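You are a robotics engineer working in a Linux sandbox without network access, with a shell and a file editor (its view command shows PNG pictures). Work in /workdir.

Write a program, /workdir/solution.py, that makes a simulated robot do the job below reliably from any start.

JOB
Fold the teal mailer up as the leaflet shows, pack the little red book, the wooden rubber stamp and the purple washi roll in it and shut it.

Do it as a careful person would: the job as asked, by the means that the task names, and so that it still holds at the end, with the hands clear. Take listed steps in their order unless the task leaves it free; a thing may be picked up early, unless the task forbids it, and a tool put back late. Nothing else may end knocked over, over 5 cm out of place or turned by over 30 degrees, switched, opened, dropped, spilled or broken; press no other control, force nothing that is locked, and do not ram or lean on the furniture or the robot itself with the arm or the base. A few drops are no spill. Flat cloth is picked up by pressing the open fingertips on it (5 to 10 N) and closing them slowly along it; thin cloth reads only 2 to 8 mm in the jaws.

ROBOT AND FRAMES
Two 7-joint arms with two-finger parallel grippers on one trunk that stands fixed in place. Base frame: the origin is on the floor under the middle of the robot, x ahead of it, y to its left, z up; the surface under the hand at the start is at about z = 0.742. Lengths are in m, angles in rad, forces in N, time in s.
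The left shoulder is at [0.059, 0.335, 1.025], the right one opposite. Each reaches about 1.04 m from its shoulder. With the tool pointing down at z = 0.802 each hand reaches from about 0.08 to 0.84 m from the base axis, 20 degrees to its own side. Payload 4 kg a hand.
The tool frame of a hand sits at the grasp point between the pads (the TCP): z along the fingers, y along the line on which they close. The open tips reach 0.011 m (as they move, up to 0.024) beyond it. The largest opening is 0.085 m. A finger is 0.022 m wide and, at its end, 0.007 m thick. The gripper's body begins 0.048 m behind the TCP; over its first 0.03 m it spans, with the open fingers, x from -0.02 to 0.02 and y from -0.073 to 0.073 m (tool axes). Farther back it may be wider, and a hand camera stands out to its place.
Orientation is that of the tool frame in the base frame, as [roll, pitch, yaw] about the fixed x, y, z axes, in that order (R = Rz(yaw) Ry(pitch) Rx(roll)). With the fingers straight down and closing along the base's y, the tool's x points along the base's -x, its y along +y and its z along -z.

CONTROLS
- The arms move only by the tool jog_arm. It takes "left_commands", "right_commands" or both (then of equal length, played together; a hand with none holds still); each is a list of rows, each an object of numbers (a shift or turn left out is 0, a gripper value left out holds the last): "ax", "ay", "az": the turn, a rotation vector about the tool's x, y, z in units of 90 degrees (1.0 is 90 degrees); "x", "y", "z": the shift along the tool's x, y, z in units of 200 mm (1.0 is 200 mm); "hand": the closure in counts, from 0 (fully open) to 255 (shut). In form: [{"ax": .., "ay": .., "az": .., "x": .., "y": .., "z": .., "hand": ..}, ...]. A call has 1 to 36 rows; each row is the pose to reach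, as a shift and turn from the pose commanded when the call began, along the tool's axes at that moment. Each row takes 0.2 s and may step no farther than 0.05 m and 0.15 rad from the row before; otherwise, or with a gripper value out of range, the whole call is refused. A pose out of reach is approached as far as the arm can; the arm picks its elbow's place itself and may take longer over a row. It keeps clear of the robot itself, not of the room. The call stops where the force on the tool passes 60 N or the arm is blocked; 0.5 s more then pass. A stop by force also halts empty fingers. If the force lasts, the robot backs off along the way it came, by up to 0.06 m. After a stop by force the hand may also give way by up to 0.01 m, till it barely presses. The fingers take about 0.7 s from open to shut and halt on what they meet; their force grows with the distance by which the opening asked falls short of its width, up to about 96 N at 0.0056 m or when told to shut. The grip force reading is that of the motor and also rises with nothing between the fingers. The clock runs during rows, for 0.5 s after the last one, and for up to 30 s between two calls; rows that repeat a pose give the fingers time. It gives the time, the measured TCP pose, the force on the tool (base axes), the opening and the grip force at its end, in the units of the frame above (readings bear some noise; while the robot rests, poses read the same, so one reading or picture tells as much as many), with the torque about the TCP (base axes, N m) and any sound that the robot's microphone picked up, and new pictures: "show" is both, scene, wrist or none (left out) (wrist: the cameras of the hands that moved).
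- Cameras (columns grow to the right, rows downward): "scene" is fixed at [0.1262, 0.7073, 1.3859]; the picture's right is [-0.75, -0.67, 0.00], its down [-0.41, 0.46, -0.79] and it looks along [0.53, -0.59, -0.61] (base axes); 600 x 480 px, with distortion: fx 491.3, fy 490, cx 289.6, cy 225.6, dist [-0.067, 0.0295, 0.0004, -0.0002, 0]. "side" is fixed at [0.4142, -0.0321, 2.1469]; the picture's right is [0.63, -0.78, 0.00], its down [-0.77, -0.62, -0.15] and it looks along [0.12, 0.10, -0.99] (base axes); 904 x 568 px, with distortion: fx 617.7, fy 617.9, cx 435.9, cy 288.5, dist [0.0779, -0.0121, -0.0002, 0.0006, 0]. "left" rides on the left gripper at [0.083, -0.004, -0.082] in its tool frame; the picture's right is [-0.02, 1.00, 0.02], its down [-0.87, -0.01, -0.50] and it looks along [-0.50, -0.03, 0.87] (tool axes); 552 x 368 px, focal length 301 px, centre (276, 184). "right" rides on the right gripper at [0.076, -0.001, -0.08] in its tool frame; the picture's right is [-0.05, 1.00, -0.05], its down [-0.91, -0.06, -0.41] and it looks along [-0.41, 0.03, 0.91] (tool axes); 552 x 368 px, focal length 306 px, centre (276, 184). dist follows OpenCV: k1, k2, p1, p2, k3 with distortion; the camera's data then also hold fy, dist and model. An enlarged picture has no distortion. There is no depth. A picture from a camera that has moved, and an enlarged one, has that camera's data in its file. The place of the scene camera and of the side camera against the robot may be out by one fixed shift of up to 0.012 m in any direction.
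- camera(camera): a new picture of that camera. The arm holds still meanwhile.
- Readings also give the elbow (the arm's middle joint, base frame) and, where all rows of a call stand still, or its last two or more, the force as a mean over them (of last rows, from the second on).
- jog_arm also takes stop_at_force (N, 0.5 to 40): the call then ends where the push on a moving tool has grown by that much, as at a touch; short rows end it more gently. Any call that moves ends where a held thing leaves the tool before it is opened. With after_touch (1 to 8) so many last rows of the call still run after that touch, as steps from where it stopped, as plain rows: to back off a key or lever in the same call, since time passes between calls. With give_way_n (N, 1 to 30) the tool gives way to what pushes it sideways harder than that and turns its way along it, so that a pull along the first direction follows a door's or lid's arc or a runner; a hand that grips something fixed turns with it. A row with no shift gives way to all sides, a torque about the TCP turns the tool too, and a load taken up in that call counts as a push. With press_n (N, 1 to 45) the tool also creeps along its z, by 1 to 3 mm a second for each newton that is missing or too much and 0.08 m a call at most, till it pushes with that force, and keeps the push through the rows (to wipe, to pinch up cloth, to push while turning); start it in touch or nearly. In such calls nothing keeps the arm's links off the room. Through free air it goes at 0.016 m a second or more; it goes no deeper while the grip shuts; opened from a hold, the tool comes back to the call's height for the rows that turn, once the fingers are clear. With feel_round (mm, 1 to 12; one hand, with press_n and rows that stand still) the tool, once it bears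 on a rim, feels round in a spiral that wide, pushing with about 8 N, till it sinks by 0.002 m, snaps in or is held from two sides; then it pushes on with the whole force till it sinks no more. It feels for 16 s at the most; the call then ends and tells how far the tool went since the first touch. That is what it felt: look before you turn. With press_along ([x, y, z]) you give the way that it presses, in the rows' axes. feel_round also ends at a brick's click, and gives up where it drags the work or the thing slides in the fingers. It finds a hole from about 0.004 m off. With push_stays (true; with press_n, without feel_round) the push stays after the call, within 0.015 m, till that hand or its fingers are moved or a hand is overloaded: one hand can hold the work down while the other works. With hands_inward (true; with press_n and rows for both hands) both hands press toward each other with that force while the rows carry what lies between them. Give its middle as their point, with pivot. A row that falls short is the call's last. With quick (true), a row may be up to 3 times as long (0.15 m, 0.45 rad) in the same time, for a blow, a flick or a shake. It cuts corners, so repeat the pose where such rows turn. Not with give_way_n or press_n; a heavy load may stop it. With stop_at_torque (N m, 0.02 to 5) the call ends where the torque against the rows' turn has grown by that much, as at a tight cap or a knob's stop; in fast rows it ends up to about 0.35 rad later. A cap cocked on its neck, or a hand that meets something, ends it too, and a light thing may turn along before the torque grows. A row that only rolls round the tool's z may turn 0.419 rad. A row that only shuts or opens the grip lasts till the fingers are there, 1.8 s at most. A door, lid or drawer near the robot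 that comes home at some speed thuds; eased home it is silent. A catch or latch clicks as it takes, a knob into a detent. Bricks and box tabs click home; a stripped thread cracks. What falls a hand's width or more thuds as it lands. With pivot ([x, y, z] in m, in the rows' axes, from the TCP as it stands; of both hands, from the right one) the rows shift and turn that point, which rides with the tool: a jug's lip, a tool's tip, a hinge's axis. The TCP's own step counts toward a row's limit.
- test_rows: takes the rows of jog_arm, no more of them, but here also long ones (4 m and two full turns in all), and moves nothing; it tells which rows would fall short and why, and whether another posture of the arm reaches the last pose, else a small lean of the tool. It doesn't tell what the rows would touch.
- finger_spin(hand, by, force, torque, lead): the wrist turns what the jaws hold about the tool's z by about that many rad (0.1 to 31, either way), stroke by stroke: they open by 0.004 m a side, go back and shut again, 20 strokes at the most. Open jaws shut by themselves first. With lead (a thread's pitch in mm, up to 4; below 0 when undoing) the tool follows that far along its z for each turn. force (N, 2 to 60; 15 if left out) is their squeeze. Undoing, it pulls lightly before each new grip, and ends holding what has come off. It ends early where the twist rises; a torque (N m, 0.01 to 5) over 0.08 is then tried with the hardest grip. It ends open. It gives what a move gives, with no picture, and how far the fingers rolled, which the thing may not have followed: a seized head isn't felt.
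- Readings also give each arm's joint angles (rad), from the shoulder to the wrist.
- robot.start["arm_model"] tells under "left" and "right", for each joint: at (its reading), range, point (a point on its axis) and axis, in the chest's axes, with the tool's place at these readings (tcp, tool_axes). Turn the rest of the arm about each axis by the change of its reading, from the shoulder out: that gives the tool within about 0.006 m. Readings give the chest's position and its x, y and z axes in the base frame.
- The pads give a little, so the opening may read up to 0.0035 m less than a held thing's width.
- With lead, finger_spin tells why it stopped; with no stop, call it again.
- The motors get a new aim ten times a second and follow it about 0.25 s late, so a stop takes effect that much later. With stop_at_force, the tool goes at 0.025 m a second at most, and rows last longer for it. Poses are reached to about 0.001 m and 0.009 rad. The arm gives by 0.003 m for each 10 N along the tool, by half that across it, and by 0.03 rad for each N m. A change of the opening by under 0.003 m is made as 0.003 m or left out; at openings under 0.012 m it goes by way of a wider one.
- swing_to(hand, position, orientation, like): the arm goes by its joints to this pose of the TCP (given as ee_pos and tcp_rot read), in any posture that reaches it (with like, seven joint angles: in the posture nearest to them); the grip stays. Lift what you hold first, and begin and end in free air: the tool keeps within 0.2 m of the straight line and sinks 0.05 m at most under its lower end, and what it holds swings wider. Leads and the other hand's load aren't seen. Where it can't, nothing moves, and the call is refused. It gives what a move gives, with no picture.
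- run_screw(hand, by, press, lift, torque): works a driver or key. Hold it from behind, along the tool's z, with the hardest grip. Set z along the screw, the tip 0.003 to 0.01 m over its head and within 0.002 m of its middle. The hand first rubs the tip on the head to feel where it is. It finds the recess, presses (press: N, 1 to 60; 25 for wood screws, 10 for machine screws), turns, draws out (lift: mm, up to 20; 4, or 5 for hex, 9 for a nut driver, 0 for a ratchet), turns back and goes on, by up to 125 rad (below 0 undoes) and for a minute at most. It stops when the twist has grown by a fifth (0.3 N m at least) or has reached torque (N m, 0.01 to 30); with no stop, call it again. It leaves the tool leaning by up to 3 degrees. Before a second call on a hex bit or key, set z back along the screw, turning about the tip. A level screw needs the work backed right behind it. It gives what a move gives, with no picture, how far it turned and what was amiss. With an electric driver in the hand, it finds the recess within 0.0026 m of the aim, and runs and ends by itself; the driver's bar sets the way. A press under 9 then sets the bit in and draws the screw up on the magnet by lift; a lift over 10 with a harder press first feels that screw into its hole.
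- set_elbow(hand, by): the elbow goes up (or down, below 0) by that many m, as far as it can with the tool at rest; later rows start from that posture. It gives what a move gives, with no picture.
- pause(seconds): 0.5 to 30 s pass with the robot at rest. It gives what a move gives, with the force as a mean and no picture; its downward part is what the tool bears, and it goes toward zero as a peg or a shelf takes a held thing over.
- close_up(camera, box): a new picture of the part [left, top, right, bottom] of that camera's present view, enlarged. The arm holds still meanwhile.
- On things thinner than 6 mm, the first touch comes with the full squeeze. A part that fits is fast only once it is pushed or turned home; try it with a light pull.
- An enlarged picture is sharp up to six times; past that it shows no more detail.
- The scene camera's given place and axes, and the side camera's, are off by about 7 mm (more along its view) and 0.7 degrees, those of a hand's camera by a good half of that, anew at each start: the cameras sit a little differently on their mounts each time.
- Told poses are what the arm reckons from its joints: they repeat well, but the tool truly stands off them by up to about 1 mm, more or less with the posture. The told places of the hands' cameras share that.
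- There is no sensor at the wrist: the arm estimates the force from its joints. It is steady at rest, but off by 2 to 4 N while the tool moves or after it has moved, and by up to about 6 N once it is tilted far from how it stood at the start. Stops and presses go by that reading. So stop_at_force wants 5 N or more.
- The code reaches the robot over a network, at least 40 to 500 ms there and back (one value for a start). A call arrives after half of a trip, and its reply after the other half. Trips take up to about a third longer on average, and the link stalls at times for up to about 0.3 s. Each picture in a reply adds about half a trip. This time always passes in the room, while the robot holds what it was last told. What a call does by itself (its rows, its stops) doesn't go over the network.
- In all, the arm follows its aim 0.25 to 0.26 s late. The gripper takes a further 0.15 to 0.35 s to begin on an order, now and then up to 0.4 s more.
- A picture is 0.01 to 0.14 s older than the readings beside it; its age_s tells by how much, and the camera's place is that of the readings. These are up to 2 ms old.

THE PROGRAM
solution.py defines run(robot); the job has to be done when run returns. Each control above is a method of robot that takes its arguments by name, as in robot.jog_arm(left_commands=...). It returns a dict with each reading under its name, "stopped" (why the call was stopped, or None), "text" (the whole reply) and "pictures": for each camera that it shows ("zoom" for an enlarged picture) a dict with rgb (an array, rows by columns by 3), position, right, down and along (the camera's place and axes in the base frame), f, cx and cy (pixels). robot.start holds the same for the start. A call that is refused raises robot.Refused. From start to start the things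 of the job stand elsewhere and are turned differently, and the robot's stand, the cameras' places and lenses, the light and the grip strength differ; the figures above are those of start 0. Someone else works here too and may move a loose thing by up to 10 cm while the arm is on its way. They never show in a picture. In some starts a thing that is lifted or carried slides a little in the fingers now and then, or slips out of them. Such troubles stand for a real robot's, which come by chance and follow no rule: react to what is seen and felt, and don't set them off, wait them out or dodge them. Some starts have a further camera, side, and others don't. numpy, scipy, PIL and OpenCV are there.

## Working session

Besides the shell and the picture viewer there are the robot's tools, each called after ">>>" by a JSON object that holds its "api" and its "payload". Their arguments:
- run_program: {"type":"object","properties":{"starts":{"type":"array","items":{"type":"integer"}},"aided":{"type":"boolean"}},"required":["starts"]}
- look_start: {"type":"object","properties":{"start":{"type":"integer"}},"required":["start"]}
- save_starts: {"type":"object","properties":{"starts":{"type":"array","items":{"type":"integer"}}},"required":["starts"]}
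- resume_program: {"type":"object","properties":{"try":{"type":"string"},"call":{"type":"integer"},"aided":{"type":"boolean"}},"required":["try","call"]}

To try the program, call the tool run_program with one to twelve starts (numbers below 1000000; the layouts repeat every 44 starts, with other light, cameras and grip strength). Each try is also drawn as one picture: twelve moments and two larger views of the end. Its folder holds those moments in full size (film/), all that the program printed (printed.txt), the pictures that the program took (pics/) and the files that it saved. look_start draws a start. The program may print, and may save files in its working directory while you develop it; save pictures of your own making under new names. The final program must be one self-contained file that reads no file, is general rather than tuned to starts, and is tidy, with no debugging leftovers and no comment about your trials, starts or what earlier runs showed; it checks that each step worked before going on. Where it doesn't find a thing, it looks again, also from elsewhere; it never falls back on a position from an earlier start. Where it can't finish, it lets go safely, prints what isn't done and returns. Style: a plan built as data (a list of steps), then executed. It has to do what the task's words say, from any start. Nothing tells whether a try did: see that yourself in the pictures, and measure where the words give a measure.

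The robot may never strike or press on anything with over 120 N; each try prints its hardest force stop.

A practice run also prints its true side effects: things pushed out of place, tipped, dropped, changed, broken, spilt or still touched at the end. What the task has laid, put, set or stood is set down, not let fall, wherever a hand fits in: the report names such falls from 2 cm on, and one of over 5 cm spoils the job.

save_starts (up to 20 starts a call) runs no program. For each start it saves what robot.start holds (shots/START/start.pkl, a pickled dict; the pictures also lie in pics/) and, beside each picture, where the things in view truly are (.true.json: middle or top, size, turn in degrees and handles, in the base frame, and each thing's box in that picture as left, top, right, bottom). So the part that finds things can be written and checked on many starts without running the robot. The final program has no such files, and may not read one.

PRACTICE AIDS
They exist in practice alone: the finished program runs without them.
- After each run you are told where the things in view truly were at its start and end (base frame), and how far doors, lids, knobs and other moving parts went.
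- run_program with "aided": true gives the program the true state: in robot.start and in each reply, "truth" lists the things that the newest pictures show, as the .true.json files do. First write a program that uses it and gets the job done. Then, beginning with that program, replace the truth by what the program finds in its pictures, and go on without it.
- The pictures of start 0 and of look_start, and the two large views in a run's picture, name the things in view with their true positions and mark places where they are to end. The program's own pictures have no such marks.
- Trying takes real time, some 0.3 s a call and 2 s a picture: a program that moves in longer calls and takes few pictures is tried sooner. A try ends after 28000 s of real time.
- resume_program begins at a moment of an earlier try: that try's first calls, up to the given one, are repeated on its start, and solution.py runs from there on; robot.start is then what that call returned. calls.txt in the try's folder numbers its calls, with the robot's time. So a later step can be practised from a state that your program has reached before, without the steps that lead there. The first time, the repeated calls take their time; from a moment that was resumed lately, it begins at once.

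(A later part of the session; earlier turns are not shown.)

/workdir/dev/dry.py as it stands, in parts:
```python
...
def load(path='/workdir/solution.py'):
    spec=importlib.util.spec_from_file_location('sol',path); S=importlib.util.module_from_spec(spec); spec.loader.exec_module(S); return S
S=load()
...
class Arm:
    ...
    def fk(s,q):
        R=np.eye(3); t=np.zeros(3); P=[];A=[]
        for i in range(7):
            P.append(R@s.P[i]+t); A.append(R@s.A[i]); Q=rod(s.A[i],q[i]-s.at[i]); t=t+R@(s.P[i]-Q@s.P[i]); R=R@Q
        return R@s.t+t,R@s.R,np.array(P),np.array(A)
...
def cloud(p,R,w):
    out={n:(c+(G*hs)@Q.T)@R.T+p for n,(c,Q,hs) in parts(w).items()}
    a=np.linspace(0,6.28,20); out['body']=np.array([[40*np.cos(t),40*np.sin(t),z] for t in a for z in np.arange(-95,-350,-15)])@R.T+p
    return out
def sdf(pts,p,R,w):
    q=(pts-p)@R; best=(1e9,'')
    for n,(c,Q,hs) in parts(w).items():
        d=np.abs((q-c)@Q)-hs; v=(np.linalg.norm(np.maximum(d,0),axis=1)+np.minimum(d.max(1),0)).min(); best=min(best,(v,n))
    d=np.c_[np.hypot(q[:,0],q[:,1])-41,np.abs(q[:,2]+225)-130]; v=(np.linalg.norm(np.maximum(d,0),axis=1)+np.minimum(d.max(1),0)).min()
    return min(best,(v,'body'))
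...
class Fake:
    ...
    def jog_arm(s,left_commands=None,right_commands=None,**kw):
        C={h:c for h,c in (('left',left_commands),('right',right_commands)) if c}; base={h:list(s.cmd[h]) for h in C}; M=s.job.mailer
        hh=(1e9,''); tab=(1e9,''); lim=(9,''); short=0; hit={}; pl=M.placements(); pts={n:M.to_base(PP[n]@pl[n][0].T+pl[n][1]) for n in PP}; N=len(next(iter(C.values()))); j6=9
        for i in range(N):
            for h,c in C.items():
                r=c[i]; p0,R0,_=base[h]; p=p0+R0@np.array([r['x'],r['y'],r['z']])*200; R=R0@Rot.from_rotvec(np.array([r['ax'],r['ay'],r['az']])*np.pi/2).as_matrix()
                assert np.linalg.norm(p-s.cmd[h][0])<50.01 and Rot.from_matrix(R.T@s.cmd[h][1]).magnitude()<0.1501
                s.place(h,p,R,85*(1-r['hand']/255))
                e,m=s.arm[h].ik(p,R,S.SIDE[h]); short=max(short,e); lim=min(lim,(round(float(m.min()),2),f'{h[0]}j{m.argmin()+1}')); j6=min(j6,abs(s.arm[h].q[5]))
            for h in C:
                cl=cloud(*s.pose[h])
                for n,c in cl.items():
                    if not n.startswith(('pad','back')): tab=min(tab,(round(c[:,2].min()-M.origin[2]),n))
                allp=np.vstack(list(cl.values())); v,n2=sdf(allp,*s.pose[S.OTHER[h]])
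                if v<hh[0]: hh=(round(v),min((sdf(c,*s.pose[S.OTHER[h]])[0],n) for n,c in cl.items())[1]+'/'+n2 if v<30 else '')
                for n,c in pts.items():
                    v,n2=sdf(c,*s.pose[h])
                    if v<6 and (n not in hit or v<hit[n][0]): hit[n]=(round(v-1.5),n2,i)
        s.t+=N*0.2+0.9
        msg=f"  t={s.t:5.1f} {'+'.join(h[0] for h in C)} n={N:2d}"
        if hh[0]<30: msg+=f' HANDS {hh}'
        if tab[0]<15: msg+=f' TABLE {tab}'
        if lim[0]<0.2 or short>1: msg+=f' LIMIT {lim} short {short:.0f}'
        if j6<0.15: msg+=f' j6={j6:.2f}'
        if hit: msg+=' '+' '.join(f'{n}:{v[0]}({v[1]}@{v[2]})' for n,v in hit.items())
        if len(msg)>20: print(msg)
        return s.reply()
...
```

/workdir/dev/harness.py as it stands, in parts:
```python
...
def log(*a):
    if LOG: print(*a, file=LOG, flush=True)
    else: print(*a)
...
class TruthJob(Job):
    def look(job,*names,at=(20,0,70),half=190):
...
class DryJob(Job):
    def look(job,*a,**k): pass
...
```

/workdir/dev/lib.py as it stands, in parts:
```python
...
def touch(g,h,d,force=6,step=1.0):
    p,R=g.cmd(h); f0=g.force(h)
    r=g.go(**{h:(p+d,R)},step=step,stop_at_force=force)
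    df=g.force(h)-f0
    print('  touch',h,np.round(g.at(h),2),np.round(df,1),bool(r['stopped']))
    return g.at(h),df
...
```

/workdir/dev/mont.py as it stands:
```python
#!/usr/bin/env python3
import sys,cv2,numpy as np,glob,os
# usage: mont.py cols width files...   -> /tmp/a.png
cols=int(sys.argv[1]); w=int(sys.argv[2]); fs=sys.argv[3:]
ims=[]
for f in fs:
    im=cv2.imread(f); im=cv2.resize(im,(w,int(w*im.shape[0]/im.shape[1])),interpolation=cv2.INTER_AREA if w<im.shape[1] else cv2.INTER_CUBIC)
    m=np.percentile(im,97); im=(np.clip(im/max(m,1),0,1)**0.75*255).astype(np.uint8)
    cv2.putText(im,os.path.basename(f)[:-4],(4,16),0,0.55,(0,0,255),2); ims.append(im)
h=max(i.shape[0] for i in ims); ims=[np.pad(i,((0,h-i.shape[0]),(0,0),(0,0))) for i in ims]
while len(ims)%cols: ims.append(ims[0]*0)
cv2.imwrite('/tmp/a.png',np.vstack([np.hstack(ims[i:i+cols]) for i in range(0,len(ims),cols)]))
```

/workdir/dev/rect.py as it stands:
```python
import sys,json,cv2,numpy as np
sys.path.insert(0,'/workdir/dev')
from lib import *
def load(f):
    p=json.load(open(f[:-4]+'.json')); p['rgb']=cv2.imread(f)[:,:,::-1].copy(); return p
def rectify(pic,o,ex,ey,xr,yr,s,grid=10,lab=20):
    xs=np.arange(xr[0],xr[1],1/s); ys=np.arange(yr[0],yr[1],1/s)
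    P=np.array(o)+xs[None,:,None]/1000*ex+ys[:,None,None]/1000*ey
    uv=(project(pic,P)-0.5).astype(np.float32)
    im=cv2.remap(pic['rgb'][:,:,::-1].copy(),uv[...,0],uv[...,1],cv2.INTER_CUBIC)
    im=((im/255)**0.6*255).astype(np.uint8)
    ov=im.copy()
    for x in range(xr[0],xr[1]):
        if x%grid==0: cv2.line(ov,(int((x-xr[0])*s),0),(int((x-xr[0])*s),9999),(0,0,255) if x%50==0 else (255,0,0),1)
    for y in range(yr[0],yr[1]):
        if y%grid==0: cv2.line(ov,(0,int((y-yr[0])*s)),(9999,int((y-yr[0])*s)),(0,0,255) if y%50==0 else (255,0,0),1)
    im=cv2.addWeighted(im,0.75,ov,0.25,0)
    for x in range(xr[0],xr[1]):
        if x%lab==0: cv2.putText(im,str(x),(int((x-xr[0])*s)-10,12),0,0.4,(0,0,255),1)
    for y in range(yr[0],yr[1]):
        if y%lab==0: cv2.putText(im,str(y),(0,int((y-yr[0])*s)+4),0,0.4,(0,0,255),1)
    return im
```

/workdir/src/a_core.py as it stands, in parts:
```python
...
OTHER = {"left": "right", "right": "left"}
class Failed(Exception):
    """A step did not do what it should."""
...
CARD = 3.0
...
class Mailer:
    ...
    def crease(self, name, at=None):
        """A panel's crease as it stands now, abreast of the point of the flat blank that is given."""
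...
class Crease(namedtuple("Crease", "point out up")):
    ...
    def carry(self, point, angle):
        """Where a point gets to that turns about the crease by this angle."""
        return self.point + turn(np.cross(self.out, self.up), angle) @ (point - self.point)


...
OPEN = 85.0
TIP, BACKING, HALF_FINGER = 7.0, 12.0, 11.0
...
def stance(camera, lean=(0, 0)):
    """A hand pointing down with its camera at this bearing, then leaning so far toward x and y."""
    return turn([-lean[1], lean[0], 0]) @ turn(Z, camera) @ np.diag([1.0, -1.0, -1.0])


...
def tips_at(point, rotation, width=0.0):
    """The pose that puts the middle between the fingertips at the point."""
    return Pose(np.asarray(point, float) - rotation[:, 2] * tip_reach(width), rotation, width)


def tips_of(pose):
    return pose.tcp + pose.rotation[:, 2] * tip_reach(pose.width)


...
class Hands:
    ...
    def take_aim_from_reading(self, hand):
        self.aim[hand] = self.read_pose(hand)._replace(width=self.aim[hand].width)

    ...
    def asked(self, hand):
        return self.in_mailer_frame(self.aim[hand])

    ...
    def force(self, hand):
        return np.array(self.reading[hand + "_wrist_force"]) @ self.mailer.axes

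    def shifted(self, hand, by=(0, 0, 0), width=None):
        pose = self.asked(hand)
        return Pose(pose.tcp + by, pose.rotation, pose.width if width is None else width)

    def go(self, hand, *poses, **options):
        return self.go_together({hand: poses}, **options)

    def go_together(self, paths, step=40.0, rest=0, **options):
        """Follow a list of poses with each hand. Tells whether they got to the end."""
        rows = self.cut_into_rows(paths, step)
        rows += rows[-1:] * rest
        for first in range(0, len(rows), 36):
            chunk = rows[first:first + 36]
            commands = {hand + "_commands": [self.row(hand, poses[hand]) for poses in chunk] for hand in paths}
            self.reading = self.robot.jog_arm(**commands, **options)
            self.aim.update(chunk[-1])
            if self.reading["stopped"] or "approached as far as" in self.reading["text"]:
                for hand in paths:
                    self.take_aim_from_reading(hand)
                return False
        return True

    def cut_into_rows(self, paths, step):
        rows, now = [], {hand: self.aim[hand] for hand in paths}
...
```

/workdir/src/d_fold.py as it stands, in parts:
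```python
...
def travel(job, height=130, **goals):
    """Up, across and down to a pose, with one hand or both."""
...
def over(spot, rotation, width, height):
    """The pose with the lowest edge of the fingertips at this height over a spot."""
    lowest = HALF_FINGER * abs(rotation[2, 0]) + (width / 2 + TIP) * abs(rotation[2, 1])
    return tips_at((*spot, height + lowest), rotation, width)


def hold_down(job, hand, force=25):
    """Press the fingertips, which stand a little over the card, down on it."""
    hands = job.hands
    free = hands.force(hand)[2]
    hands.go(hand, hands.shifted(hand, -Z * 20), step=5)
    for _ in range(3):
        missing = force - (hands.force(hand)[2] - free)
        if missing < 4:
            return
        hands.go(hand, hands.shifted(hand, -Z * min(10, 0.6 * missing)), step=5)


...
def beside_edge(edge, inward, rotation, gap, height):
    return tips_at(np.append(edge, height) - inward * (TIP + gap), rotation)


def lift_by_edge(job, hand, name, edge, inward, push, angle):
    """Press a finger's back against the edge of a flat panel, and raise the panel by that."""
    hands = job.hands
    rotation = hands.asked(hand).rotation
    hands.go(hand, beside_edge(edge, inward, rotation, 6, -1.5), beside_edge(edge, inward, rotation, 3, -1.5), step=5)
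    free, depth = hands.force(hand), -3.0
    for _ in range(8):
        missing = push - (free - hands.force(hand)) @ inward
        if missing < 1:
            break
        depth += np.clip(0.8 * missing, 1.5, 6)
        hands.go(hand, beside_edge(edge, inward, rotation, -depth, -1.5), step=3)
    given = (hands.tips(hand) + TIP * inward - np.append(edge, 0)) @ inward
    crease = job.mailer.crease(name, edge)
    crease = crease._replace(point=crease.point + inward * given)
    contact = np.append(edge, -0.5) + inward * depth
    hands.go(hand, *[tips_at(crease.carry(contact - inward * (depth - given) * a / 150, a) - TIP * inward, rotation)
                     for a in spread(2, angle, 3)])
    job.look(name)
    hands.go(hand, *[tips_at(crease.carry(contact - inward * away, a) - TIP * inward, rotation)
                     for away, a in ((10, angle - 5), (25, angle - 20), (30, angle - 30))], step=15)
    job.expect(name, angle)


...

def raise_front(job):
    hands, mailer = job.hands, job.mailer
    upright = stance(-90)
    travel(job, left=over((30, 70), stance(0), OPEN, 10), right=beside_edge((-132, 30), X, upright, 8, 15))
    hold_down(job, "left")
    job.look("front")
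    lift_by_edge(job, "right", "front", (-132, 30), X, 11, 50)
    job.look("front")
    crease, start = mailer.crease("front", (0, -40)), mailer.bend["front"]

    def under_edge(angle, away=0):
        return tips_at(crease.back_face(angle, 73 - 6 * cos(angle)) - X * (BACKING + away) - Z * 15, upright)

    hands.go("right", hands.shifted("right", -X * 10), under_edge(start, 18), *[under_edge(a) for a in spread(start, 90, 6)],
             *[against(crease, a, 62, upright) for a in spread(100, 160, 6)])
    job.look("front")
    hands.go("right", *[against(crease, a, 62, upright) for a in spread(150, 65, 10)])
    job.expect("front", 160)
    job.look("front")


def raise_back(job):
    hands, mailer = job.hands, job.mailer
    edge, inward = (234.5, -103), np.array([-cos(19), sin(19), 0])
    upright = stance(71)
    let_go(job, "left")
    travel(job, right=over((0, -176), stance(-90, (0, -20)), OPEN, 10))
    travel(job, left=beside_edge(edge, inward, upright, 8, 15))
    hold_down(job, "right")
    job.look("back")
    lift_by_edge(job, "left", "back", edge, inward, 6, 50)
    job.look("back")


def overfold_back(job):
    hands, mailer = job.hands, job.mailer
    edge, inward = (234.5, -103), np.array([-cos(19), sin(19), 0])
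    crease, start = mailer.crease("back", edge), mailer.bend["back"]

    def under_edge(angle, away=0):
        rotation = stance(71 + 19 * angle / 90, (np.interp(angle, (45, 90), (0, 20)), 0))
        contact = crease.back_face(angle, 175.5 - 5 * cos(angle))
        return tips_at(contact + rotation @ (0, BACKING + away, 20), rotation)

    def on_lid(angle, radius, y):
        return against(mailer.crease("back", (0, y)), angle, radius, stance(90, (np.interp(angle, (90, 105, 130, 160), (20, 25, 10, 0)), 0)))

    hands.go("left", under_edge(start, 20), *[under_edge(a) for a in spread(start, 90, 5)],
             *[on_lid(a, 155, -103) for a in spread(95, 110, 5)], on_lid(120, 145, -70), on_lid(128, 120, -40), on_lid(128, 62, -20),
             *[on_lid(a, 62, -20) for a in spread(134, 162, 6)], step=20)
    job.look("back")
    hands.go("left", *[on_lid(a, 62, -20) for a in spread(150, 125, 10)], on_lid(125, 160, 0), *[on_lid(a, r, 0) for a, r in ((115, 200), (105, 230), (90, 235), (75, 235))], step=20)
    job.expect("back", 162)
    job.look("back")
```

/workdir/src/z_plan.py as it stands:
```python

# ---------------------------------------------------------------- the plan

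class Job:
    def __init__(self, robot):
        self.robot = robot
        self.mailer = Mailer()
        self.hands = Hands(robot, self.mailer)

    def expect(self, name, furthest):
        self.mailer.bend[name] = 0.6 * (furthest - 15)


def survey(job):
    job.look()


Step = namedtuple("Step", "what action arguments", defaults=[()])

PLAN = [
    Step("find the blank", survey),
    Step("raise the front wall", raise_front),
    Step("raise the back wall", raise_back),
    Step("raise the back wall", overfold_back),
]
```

```bash
cd /workdir && python3 - <<'E'
s=open('src/d_fold.py').read()
s=s.replace('''def raise_front(job):
    hands, mailer = job.hands, job.mailer
    upright = stance(-90)
    travel(job, left=over((30, 70), stance(0), OPEN, 10), right=beside_edge((-132, 30), X, upright, 8, 15))
    hold_down(job, "left")
    job.look("front")
''','''def square_up(job):
    hands, mailer = job.hands, job.mailer
    travel(job, left=over((30, 70), stance(0), OPEN, 10), right=tips_at((-60, -170, 170), stance(-60)))
    hold_down(job, "left", 12)
    pose = hands.asked("left")
    mailer.yaw = 12
    hands.go("left", pose, step=8)
    hold_down(job, "left")
    job.look()


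def raise_front(job):
    hands, mailer = job.hands, job.mailer
    upright = stance(-90)
    travel(job, right=beside_edge((-132, 30), X, upright, 8, 15))
''')
s=s.replace('''    free = hands.force(hand)[2]
    hands.go(hand, hands.shifted(hand, -Z * 20), step=5)
    for _ in range(3):
        missing = force - (hands.force(hand)[2] - free)
        if missing < 4:
            return
        hands.go(hand, hands.shifted(hand, -Z * min(10, 0.6 * missing)), step=5)
''','''    pose = hands.asked(hand)
    hands.go(hand, over(tips_of(pose)[:2], pose.rotation, pose.width, CARD - 0.4 * force), step=5)
    for _ in range(3):
        missing = force - hands.force(hand)[2]
        if missing < 4:
            return
        hands.go(hand, hands.shifted(hand, -Z * min(10, 0.6 * missing)), step=5)
''')
s=s.replace('''    return tips_at(np.append(edge, height) - inward * (TIP + gap), rotation)
''','''    return back_at(np.append(edge, height) - inward * gap, inward, rotation)


def back_at(point, toward, rotation):
    """The pose of the shut hand with the end of one finger's back at the point."""
    across = rotation[:, 1] * np.sign(rotation[:, 1] @ toward)
    return tips_at(point - TIP * across, rotation)
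''')
s=s.replace("tips_at(crease.carry(contact - inward * (depth - given) * a / 150, a) - TIP * inward, rotation)","back_at(crease.carry(contact - inward * (depth - given) * a / 150, a), inward, rotation)")
s=s.replace("tips_at(crease.carry(contact - inward * away, a) - TIP * inward, rotation)","back_at(crease.carry(contact - inward * away, a), inward, rotation)")
s=s.replace("upright = stance(71)","upright = stance(71, 10 * inward[:2])")
s=s.replace("((115, 200), (105, 230), (90, 235), (75, 235))","((115, 165), (105, 165), (90, 165), (75, 165))")
open('src/d_fold.py','w').write(s)
E
dev/b2 && python3 dev/dry.py 496 225 -5 | grep -E "LIMIT|HANDS|TABLE|^[0-9]"
```

```text
1 raise the front wall
  t=  8.1 r n=36 HANDS (-7, 'body/camera')
  t=  9.6 r n= 3 HANDS (27, 'body/module')
  t= 11.5 r n= 5 HANDS (25, 'body/camera') front:1(pad-1@4)
  t= 12.8 r n= 2 HANDS (23, 'body/camera') front:-2(pad-1@0)
  t= 14.1 r n= 2 HANDS (22, 'body/camera') front:-3(pad-1@0)
  t= 18.4 r n=17 HANDS (-4, 'body/module') front:-1(pad-1@0)
  t= 20.3 r n= 5 HANDS (1, 'body/module')
  t= 26.6 r n=27 HANDS (-36, 'body/body') front:-4(pad-1@4)
  t= 29.5 r n=10 HANDS (-35, 'body/body')
2 raise the back wall
  t= 30.8 l n= 2 HANDS (-31, 'camera/body')
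  t= 33.7 r n=10 HANDS (-11, 'body/module')
3 raise the back wall
```

>>> {"api": "run_program", "payload": {"starts": [16], "aided": true}}

```text
start 16: the program ran to its end; ended at 103 s after 61 calls; force stops 0; side effects: mailer is still touched; picture: runs/015_start16/film.png
truly, at the start (base frame, m): teal mailer middle [0.496, 0.224, 0.745], turned -95.0 degrees; little red book middle [0.649, -0.167, 0.757], turned -172.0 degrees; teal mailer inside top [0.5, 0.224, 0.746], turned -95.0 degrees; wooden rubber stamp middle [0.567, -0.193, 0.758], turned 50.0 degrees; purple washi roll middle [0.487, -0.179, 0.758], turned -75.0 degrees; order board middle [0.565, -0.174, 0.75], turned -80.0 degrees; teal mailer front wall middle [0.402, 0.233, 0.745], turned to 0.0 degrees (shut 90.0, open 0.0); teal mailer back wall middle [0.592, 0.216, 0.745], turned to -0.0 degrees (shut 90.0, open 0.0); teal mailer left outer wall middle [0.509, 0.359, 0.745], turned to -0.0 degrees (shut 90.0, open 0.0); teal mailer left front ear middle [0.414, 0.354, 0.745], turned to -0.0 degrees (shut 90.0, open 0.0); teal mailer right outer wall middle [0.484, 0.09, 0.745], turned to -0.0 degrees (shut 90.0, open 0.0); teal mailer left back ear middle [0.601, 0.337, 0.745], turned to 0.0 degrees (shut 90.0, open 0.0); teal mailer right front ear middle [0.392, 0.112, 0.745], turned to -0.0 degrees (shut 90.0, open 0.0); teal mailer right back ear middle [0.579, 0.095, 0.745], turned to 0.0 degrees (shut 90.0, open 0.0); teal mailer left wall top middle [0.512, 0.399, 0.745], turned to 0.0 degrees (shut 90.0, open 0.0); folded red t-shirt middle [0.673, -0.367, 0.773]
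truly, at the end (base frame, m): teal mailer middle [0.439, 0.249, 0.745], turned -95.0 degrees; little red book middle [0.649, -0.167, 0.757], turned -172.0 degrees; teal mailer inside top [0.443, 0.249, 0.747], turned -95.0 degrees; wooden rubber stamp middle [0.567, -0.193, 0.758], turned 50.0 degrees; purple washi roll middle [0.487, -0.179, 0.758], turned -75.0 degrees; teal mailer front wall middle [0.344, 0.257, 0.746], turned to 1.1 degrees (shut 90.0, open 0.0); teal mailer right lid wing middle [0.618, 0.119, 0.747], turned to 0.9 degrees (shut 90.0, open 0.0); teal mailer right front ear middle [0.335, 0.136, 0.746], turned to 0.3 degrees (shut 90.0, open 0.0); teal mailer lid middle [0.628, 0.233, 0.746], turned to 1.6 degrees (shut 90.0, open 0.0); teal mailer right outer wall middle [0.428, 0.115, 0.745], turned to 0.0 degrees (shut 90.0, open 0.0); teal mailer tuck flap middle [0.718, 0.226, 0.749], turned to 0.1 degrees (shut 90.0, open 0.0); teal mailer right back ear middle [0.523, 0.12, 0.745], turned to 0.1 degrees (shut 90.0, open 0.0); teal mailer right wall top middle [0.425, 0.075, 0.745], turned to -0.0 degrees (shut 90.0, open 0.0); teal mailer left front ear middle [0.356, 0.378, 0.746], turned to 0.3 degrees (shut 90.0, open 0.0); teal mailer back wall middle [0.534, 0.241, 0.745], turned to -0.2 degrees (shut 90.0, open 0.0); teal mailer right inner wall middle [0.421, 0.036, 0.745], turned to 0.0 degrees (shut 90.0, open 0.0)
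truly, parts that move: teal mailer front wall turns from 90 (shut) to 0 (open) degrees: 0 at the start, 0 to 1.1 on the way, 1.1 at the end; teal mailer back wall turns from 90 (shut) to 0 (open) degrees: -0 at the start, -0.3 to -0 on the way, -0.2 at the end; teal mailer left outer wall turns from 90 (shut) to 0 (open) degrees: -0 at the start, -0 to -0 on the way, -0 at the end; teal mailer left front ear turns from 90 (shut) to 0 (open) degrees: -0 at the start, -0 to 0.3 on the way, 0.3 at the end; teal mailer right outer wall turns from 90 (shut) to 0 (open) degrees: -0 at the start, -0 to -0 on the way, 0 at the end; teal mailer left back ear turns from 90 (shut) to 0 (open) degrees: 0 at the start, 0 to 0 on the way, 0 at the end; teal mailer right front ear turns from 90 (shut) to 0 (open) degrees: -0 at the start, -0 to 0.3 on the way, 0.3 at the end; teal mailer right back ear turns from 90 (shut) to 0 (open) degrees: 0 at the start, 0 to 0.1 on the way, 0.1 at the end
```

```bash
cd /workdir && ls runs/015_start16; cat $(find runs/015_start16 -name log.txt) | cut -c1-220
```

```text
calls.txt
film
film.png
log.txt
look_000.pkl
look_014.pkl
look_018.pkl
look_022.pkl
look_026.pkl
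look_034.pkl
look_049.pkl
look_053.pkl
look_057.pkl
look_061.pkl
pics
printed.txt
solution.py
state_00.pkl
state_01.pkl
state_02.pkl
state_03.pkl
state_04.pkl
== 0 find the blank
0   LOOK moved(496.4 224.2 -5.1) z0 tilt 0 
== 1 raise the front wall
1 7s travel R(-116.9 -45.4 144.1) e(30.2 -75.5 14.3) F(-0 -1 -1) w12.9
   ! right hand out of reach, approached as far as the arm can: row 31 (row 31: the arm would meet the other arm; short by 0.01 m and 0.087 rad)
2 9s lift_by_edge R(-117.1 -45.7 143.1) e(22.9 -70.7 144.6) F(-0 -1 -1) w0.0
   ! right hand out of reach, approached as far as the arm can: row 1 (row 1: the arm would meet the other arm; short by 0.004 m and 0.0 rad)
3 10s lift_by_edge R(-117.1 -45.6 143.3) e(11.2 -47.0 96.6) F(-0 -1 -1) w0.0
   ! right hand out of reach, approached as far as the arm can: row 2 (row 2: the arm would meet the other arm; short by 0.006 m and 0.0 rad)
4 11s lift_by_edge R(-117.1 -45.6 143.2) e(7.2 -47.1 96.4) F(-0 -1 -1) w0.0
   ! right hand out of reach, approached as far as the arm can: row 1 (row 1: the arm would meet the other arm; short by 0.003 m and 0.0 rad)
5 12s lift_by_edge R(-117.1 -45.6 143.2) e(3.2 -47.1 96.5) F(-0 -1 -1) w0.0
   ! right hand out of reach, approached as far as the arm can: row 1 (row 1: the arm would meet the other arm; short by 0.003 m and 0.0 rad)
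6 14s lift_by_edge R(-117.1 -45.6 143.2) e(-0.8 -47.1 96.5) F(-0 -1 -1) w0.0
   ! right hand out of reach, approached as far as the arm can: row 2 (row 2: the arm would meet the other arm; short by 0.006 m and 0.0 rad)
7 15s lift_by_edge R(-117.1 -45.6 143.2) e(-4.8 -47.1 96.5) F(-0 -1 -1) w0.0
   ! right hand out of reach, approached as far as the arm can: row 2 (row 2: the arm would meet the other arm; short by 0.006 m and 0.0 rad)
8 16s lift_by_edge R(-117.1 -45.6 143.2) e(-8.8 -47.1 96.5) F(-0 -1 -1) w0.0
   ! right hand out of reach, approached as far as the arm can: row 2 (row 2: the arm would meet the other arm; short by 0.006 m and 0.0 rad)
9 18s lift_by_edge R(-117.1 -45.6 143.2) e(-12.5 -46.2 94.7) F(-0 -1 -1) w0.0
   ! right hand out of reach, approached as far as the arm can: row 2 (row 2: the arm would meet the other arm; short by 0.006 m and 0.0 rad)
10 19s lift_by_edge R(-117.1 -45.6 143.2) e(-16.5 -46.2 94.7) F(-0 -1 -1) w0.0
   ! right hand out of reach, approached as far as the arm can: row 2 (row 2: the arm would meet the other arm; short by 0.006 m and 0.0 rad)
11 20s lift_by_edge R(-117.1 -45.6 143.2) e(-36.5 -70.6 98.9) F(-0 -1 -1) w0.0
   ! right hand out of reach, approached as far as the arm can: row 1 (row 1: the arm would meet the other arm; short by 0.032 m and 0.0 rad)
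14   LOOK moved(0.0 0.0 0.0) z0 tilt 0 
15 23s lift_by_edge R(-117.1 -45.6 143.2) e(0.7 -70.6 116.3) F(-0 -1 -1) w0.0
   ! right hand out of reach, approached as far as the arm can: row 1 (row 1: the arm would meet the other arm; short by 0.014 m and 0.0 rad)
18   LOOK moved(0.0 0.0 0.0) z0 tilt 0 
19 29s raise_front R(-126.0 -39.7 26.2) e(-124.0 0.3 -0.1) F(-1 0 -4) w0.0
   ! right hand out of reach, approached as far as the arm can: row 15 (row 15: the arm would meet the other arm; short by 0.006 m and 0.0 rad)
22   LOOK moved(1.4 -0.1 0.1) z0 tilt 0 
23 32s raise_front R(-127.7 -39.4 25.9) e(-27.9 0.6 -24.9) F(-1 0 -4) w0.0
   ! right hand out of reach, approached as far as the arm can: row 1 (row 1: the arm would meet the other arm; short by 0.03 m and 0.0 rad)
26   LOOK moved(0.0 0.0 0.0) z0 tilt 0 
== 2 raise the back wall
27 35s let_go L(-8.3 9.9 264.6) e(-0.2 0.4 0.4) F(-0 -0 0) w85.1
28 37s travel R(-127.0 -39.9 124.5) e(-127.0 139.9 124.7) F(-0 0 -2) w0.0
   ! right hand out of reach, approached as far as the arm can: row 3 (row 3: the arm would meet the other arm; short by 0.006 m and 0.0 rad)
29 39s travel L(-8.2 9.7 263.3) e(-252.9 116.2 235.2) F(-0 -0 -0) w82.5
   ! left hand out of reach, approached as far as the arm can: row 2 (row 2: the arm would meet the other arm; short by 0.01 m and 0.14 rad)
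30 46s hold_down R(-124.2 -39.2 1.1) e(2.7 0.6 7.6) F(1 -2 11) w85.9
31 47s hold_down R(-124.0 -39.1 0.9) e(2.9 0.8 15.5) F(-2 -7 25) w86.6
34   LOOK moved(-0.8 -0.1 0.2) z0 tilt 0 
35 57s lift_by_edge L(111.1 -49.2 129.5) e(-0.6 -0.6 -0.3) F(-0 0 1) w0.0 rF(-1 -6 24)
36 65s lift_by_edge L(230.4 -106.9 8.3) e(-0.3 0.1 -0.3) F(1 -0 1) w0.0 rF(-1 -6 24)
37 67s lift_by_edge L(239.6 -110.5 2.3) e(1.6 0.4 3.8) F(2 0 5) w0.0 rF(-1 -6 24)
38 68s lift_by_edge L(234.4 -110.2 2.3) e(0.9 -0.8 3.8) F(3 -1 5) w0.0 rF(-2 -6 24)
39 69s lift_by_edge L(230.7 -109.2 2.2) e(1.1 -1.1 3.7) F(3 -1 5) w0.0 rF(-2 -6 24)
40 70s lift_by_edge L(227.5 -107.9 2.3) e(1.6 -1.1 3.8) F(2 -1 5) w0.0 rF(-2 -6 24)
41 72s lift_by_edge L(223.3 -106.2 2.3) e(1.5 -0.9 3.8) F(3 -1 5) w0.0 rF(-2 -6 24)
42 73s lift_by_edge L(219.8 -105.4 2.2) e(1.5 -1.2 3.7) F(3 -1 5) w0.0 rF(-3 -6 24)
43 75s lift_by_edge L(216.7 -104.4 2.3) e(1.7 -1.3 3.8) F(5 -1 5) w0.0 rF(-2 -6 23)
44 76s lift_by_edge L(214.4 -103.3 2.2) e(1.7 -1.0 3.7) F(4 -1 5) w0.0 rF(-3 -6 24)
45 77s lift_by_edge L(211.6 -102.2 2.2) e(1.7 -1.0 3.7) F(4 -1 5) w0.0 rF(-3 -6 24)
46 82s lift_by_edge L(146.6 -100.7 135.6) e(-0.7 0.3 -0.1) F(-0 0 0) w0.0 rF(-3 -6 24)
49   LOOK moved(-4.1 0.7 0.0) z0 tilt 0 
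50 86s lift_by_edge L(225.6 -110.9 69.8) e(-0.7 0.1 -0.2) F(-1 -1 0) w0.0 rF(-3 -6 24)
53   LOOK moved(0.0 0.0 0.0) z0 tilt 0 
== 3 raise the back wall
54 96s overfold_back L(258.4 -113.3 -0.7) e(26.6 -7.2 -39.2) F(-9 2 21) w0.0 rF(-3 -6 24)
   ! left hand out of reach, approached as far as the arm can: row 30 (row 30: the arm would meet the other arm; short by 0.001 m and 0.052 rad)
57   LOOK moved(0.0 0.0 0.0) z0 tilt 0 
58 101s overfold_back L(176.6 -89.3 26.1) e(50.5 -86.7 -130.5) F(-0 -1 1) w0.0
   ! stops so far: 1
   ! stopped in row 10 (left hand): the arm was blocked (hand on something outside)
61   LOOK moved(-55.7 19.4 -0.1) z0 tilt 0 lid=2
```

```bash
cd /workdir && python3 - <<'E'
import sys; sys.path.insert(0,'dev')
from dry import *
for n in (14,22,26,57):
    L=pickle.load(open(f'runs/015_start16/look_{n:03d}.pkl','rb'))['poses']
    cl=cloud(*L['left']); print(n,sorted((round(sdf(c,*L['right'])[0]),k,sdf(c,*L['right'])[1]) for k,c in cl.items())[:3])
E
python3 - <<'E'
s=open('/workdir/src/a_core.py').read()
s=s.replace('''        """Follow a list of poses with each hand. Tells whether they got to the end."""''','''        """Follow a list of poses with each hand. Tells whether they got to the end without a touch."""''')
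s=s.replace('''                    self.take_aim_from_reading(hand)
                return False
''','''                    self.take_aim_from_reading(hand)
                if self.reading["stopped"] and "stop_at_force" in options:
                    return False
                raise Failed("a move fell short: " + str(self.reading["stopped"] or "out of reach"))
''')
open('/workdir/src/a_core.py','w').write(s)
s=open('/workdir/src/z_plan.py').read()
s=s.replace('''    Step("raise the front wall"''','''    Step("turn the blank to face the robot", square_up),
    Step("raise the front wall"''')
open('/workdir/src/z_plan.py','w').write(s)
E
dev/b2 && python3 dev/dry.py 496 225 -5 | grep -E "LIMIT|HANDS|TABLE|^[0-9]"
```

```text
14 [(-13, 'module', 'body'), (-8, 'camera', 'body'), (13, 'link-1', 'module')]
22 [(-8, 'camera', 'body'), (-2, 'module', 'body'), (49, 'body', 'body')]
26 [(-8, 'camera', 'body'), (-2, 'module', 'body'), (49, 'body', 'body')]
57 [(247, 'link-1', 'link-1'), (272, 'body', 'link-1'), (276, 'knuckle-1', 'link-1')]
1 turn the blank to face the robot
2 raise the front wall
  t= 25.9 r n=17 HANDS (28, 'link-1/block') front:-1(pad-1@0)
  t= 34.1 r n=27 HANDS (17, 'inner-1/link1') front:-4(pad-1@4)
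  t= 37.0 r n=10 HANDS (19, 'inner-1/link1')
3 raise the back wall
4 raise the back wall
```

```bash
cd /workdir && python3 - <<'E'
s=open('/workdir/dev/dry.py').read()
s=s.replace("""            for h in C:
                cl=cloud""","""            sk={}
            for h,a in s.arm.items():
                t,Q,P,_=a.fk(a.q); sk[h]=(np.vstack([np.linspace(P[1],P[3],12),np.linspace(P[3],P[5],16)]),np.linspace(P[5],t-Q[:,2]*150,8))
            aa=min(aa,*(np.linalg.norm(sk[h][0][:,None]-np.vstack(sk[S.OTHER[h]])[None],axis=2).min()-110 for h in sk))
            for h in C:
                cl=cloud""").replace("j6=9\n","j6=9; aa=999\n").replace("        if tab[0]<15","        if aa<40: msg+=f' HANDS-ARMS {aa:.0f}'\n        if tab[0]<15")
open('/workdir/dev/dry.py','w').write(s)
E
python3 dev/dry.py 496 225 -5 | grep -E "LIMIT|HANDS|TABLE|^[0-9]"
cat > dev/l <<'E'
#!/bin/bash
# show log of newest (or numbered) run
cd /workdir/runs; if [ -n "$1" ]; then d=$(ls -d $(printf %03d $1)_*); else d=$(ls | tail -1); fi; echo $d; cut -c1-200 $d/log.txt
E
chmod +x dev/l
```

```text
1 turn the blank to face the robot
2 raise the front wall
  t= 17.1 r n= 9 HANDS-ARMS 13
  t= 20.3 r n= 2 HANDS-ARMS 39 front:-2(pad-1@0)
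  t= 21.6 r n= 2 HANDS-ARMS 34 front:-3(pad-1@0)
  t= 25.9 r n=17 HANDS (28, 'link-1/block') HANDS-ARMS 2 front:-1(pad-1@0)
  t= 27.8 r n= 5 HANDS-ARMS 9
  t= 34.1 r n=27 HANDS (17, 'inner-1/link1') HANDS-ARMS 5 front:-4(pad-1@4)
  t= 37.0 r n=10 HANDS (19, 'inner-1/link1') HANDS-ARMS 7
3 raise the back wall
4 raise the back wall
```

>>> {"api": "run_program", "payload": {"starts": [16], "aided": true}}

```text
start 16: the program ran to its end; ended at 18 s after 10 calls; force stops 0; side effects: mailer is still touched; mailer left side is still touched; picture: runs/016_start16/film.png
truly, at the start (base frame, m): teal mailer middle [0.496, 0.224, 0.745], turned -95.0 degrees; little red book middle [0.649, -0.167, 0.757], turned -172.0 degrees; teal mailer inside top [0.5, 0.224, 0.746], turned -95.0 degrees; wooden rubber stamp middle [0.567, -0.193, 0.758], turned 50.0 degrees; purple washi roll middle [0.487, -0.179, 0.758], turned -75.0 degrees; order board middle [0.565, -0.174, 0.75], turned -80.0 degrees; teal mailer front wall middle [0.402, 0.233, 0.745], turned to 0.0 degrees (shut 90.0, open 0.0); teal mailer back wall middle [0.592, 0.216, 0.745], turned to -0.0 degrees (shut 90.0, open 0.0); teal mailer left outer wall middle [0.509, 0.359, 0.745], turned to -0.0 degrees (shut 90.0, open 0.0); teal mailer left front ear middle [0.414, 0.354, 0.745], turned to -0.0 degrees (shut 90.0, open 0.0); teal mailer right outer wall middle [0.484, 0.09, 0.745], turned to -0.0 degrees (shut 90.0, open 0.0); teal mailer left back ear middle [0.601, 0.337, 0.745], turned to 0.0 degrees (shut 90.0, open 0.0); teal mailer right front ear middle [0.392, 0.112, 0.745], turned to -0.0 degrees (shut 90.0, open 0.0); teal mailer right back ear middle [0.579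, 0.095, 0.745], turned to 0.0 degrees (shut 90.0, open 0.0); teal mailer left wall top middle [0.512, 0.399, 0.745], turned to 0.0 degrees (shut 90.0, open 0.0); folded red t-shirt middle [0.673, -0.367, 0.773]
truly, at the end (base frame, m): teal mailer middle [0.495, 0.225, 0.745], turned -90.0 degrees; little red book middle [0.649, -0.167, 0.757], turned -172.0 degrees; teal mailer inside top [0.499, 0.225, 0.746], turned -90.0 degrees; wooden rubber stamp middle [0.567, -0.193, 0.758], turned 50.0 degrees; purple washi roll middle [0.487, -0.179, 0.758], turned -75.0 degrees; teal mailer left outer wall middle [0.494, 0.36, 0.745], turned to -0.0 degrees (shut 90.0, open 0.0); teal mailer left back ear middle [0.589, 0.347, 0.745], turned to 0.0 degrees (shut 90.0, open 0.0); teal mailer back wall middle [0.591, 0.226, 0.745], turned to 0.0 degrees (shut 90.0, open 0.0); teal mailer left wall top middle [0.494, 0.4, 0.745], turned to 0.0 degrees (shut 90.0, open 0.0); teal mailer left front ear middle [0.4, 0.346, 0.745], turned to 0.0 degrees (shut 90.0, open 0.0); teal mailer front wall middle [0.4, 0.225, 0.745], turned to 0.0 degrees (shut 90.0, open 0.0); teal mailer left inner wall middle [0.494, 0.439, 0.745], turned to -0.0 degrees (shut 90.0, open 0.0); teal mailer left lid wing middle [0.684, 0.341, 0.745], turned to 0.0 degrees (shut 90.0, open 0.0); teal mailer lid middle [0.684, 0.226, 0.745], turned to -0.0 degrees (shut 90.0, open 0.0); teal mailer right front ear middle [0.401, 0.104, 0.745], turned to 0.0 degrees (shut 90.0, open 0.0); teal mailer right back ear middle [0.59, 0.104, 0.745], turned to 0.0 degrees (shut 90.0, open 0.0)
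truly, parts that move: teal mailer front wall turns from 90 (shut) to 0 (open) degrees: 0 at the start, 0 to 0 on the way, 0 at the end; teal mailer back wall turns from 90 (shut) to 0 (open) degrees: -0 at the start, -0 to -0 on the way, 0 at the end; teal mailer left outer wall turns from 90 (shut) to 0 (open) degrees: -0 at the start, -0 to -0 on the way, -0 at the end; teal mailer left front ear turns from 90 (shut) to 0 (open) degrees: -0 at the start, -0 to -0 on the way, 0 at the end; teal mailer right outer wall turns from 90 (shut) to 0 (open) degrees: -0 at the start, -0 to -0 on the way, -0 at the end; teal mailer left back ear turns from 90 (shut) to 0 (open) degrees: 0 at the start, 0 to 0 on the way, 0 at the end; teal mailer right front ear turns from 90 (shut) to 0 (open) degrees: -0 at the start, -0 to -0 on the way, 0 at the end; teal mailer right back ear turns from 90 (shut) to 0 (open) degrees: 0 at the start, 0 to 0 on the way, 0 at the end
EXC
```

```bash
cd /workdir && dev/l
```

```text
016_start16
== 0 find the blank
0   LOOK moved(496.4 224.2 -5.1) z0 tilt 0 
== 1 turn the blank to face the robot
1 8s travel L(29.7 70.5 10.3) e(-0.3 0.5 0.2) F(0 -0 0) w85.1 R(-60.3 -170.0 170.6) e(-0.2 -0.1 0.6) F(1 -0 -1) w0.0
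2 9s hold_down L(29.9 70.3 2.8) e(-0.1 0.3 4.3) F(-2 -0 8) w85.5
3 10s hold_down L(29.8 70.2 2.6) e(-0.2 0.2 6.8) F(-4 -0 14) w85.5
4 12s square_up L(34.3 68.0 2.6) e(4.2 -1.9 6.7) F(4 -2 13) w85.9
5 13s hold_down L(34.2 68.0 2.4) e(4.1 -1.9 9.0) F(2 -2 17) w85.9
6 14s hold_down L(34.2 67.8 2.3) e(4.1 -2.1 13.6) F(0 -1 25) w85.9
9   LOOK moved(-1.2 1.5 -11.6) z0 tilt 0 
== 2 raise the front wall
10 18s travel lF(1 -2 26) R(-133.0 -7.8 137.5) e(14.0 -37.6 122.5) F(1 0 -0) w0.0
   ! right hand out of reach, approached as far as the arm can: row 6 (row 6: the arm would meet the other arm; short by 0.006 m and 0.017 rad)
Traceback (most recent call last):
  File "solution.py", line 532, in run
    log(f'== {i} {PLAN[i].what}'); PLAN[i].action(job,*PLAN[i].arguments)
                                   ~~~~~~~~~~~~~~^^^^^^^^^^^^^^^^^^^^^^^^
  File "solution.py", line 366, in raise_front
    travel(job, right=beside_edge((-132, 30), X, upright, 8, 15))
    ~~~~~~^^^^^^^^^^^^^^^^^^^^^^^^^^^^^^^^^^^^^^^^^^^^^^^^^^^^^^^
  File "solution.py", line 283, in travel
    job.hands.go_together(paths)
    ~~~~~~~~~~~~~~~~~~~~~^^^^^^^
  File "solution.py", line 242, in go_together
    raise Failed("a move fell short: " + str(self.reading["stopped"] or "out of reach"))
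<run_path>.Failed: a move fell short: out of reach
```

```bash
cd /workdir && ls runs/016_start16/film; python3 - <<'E'
import sys; sys.path.insert(0,'dev')
from dry import *
st=pickle.load(open('runs/016_start16/state_02.pkl','rb')); r=st['reading']
for k in r:
    if k!='text': print(k,r[k])
E
dev/mont.py 2 800 runs/016_start16/film/$(ls runs/016_start16/film | tail -1) runs/016_start16/pics/00[789]*.png
```

```text
00_0s.png
01_0s.png
02_8s.png
03_8s.png
04_8s.png
05_8s.png
06_13s.png
07_13s.png
08_13s.png
09_13s.png
10_18s.png
11_18s.png
stopped None
clock 14.1
left_ee_pos [0.5156, 0.2977, 0.7561]
left_tcp_rot [3.135, -0.012, 0.206]
left_wrist_force [0.6, -1.1, 25.5]
left_wrist_torque [-0.3, 0.2, -0.19]
left_gripper_width 0.0859
left_gripper_force 7.0
left_joint angles [0.101, 0.75, 0.054, 1.838, -0.079, 0.543, -0.201]
left_elbow [0.3459, 0.3061, 1.3321]
right_ee_pos [0.4211, 0.0599, 0.9383]
right_tcp_rot [-3.142, 0.004, -1.138]
right_wrist_force [0.6, -0.2, -1.2]
right_wrist_torque [-0.18, -0.04, -0.02]
right_gripper_width 0.0
right_gripper_force 68.9
right_joint angles [0.93, 0.613, 0.194, 1.361, -0.124, 1.178, -1.862]
right_elbow [0.2101, -0.1389, 1.368]
left joints allow a turn about the tool's z of [4.363, -2.967]
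chest position [-0.0005, -0.0001, 1.0248]
chest axes [[1.0, 0.0, 0.0004], [0.0, 1.0, 0.0003], [-0.0004, -0.0003, 1.0]]
```

View /tmp/a.png

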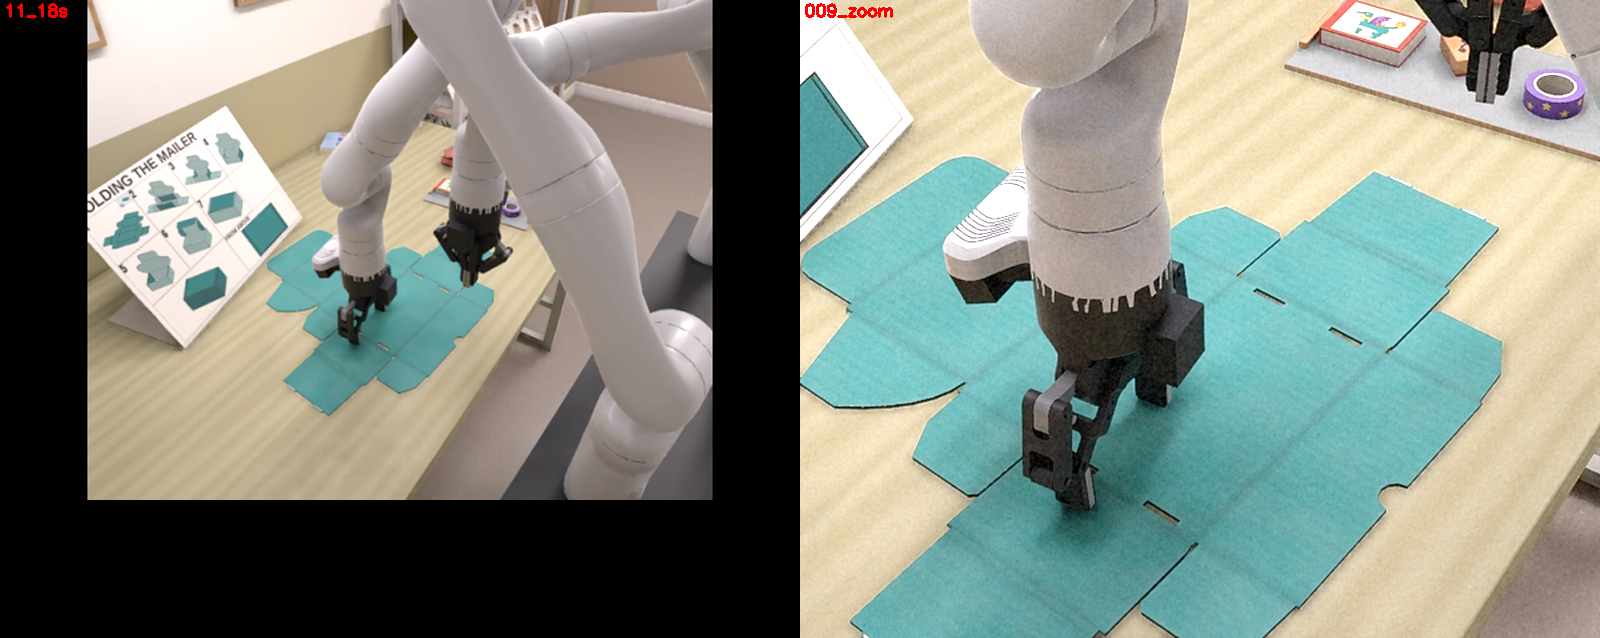

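```bash
cd /workdir && python3 - <<'E'
import sys,json,glob; sys.path.insert(0,'dev')
from rect import *
ims=[]
for s in range(20):
    T={}
    for f in glob.glob(f'shots/{s}/pics/*.true.json'):
        for t in json.load(open(f))['things']: T[t['name']]=t
    c=T['teal mailer']['centre']
    pic=load(f'shots/{s}/pics/000_scene.png')
    im=rectify(pic,c,-Y,-X,(-320,560),(-520,260),0.45,grid=100,lab=100)
    cv2.putText(im,f'{s}: {c[0]:.2f} {c[1]:.2f}',(40,40),0,0.7,(0,0,0),2); ims.append(im)
cv2.imwrite('/tmp/a.png',np.vstack([np.hstack(ims[i:i+5]) for i in range(0,20,5)]))
E
```

```text
(no output)
```

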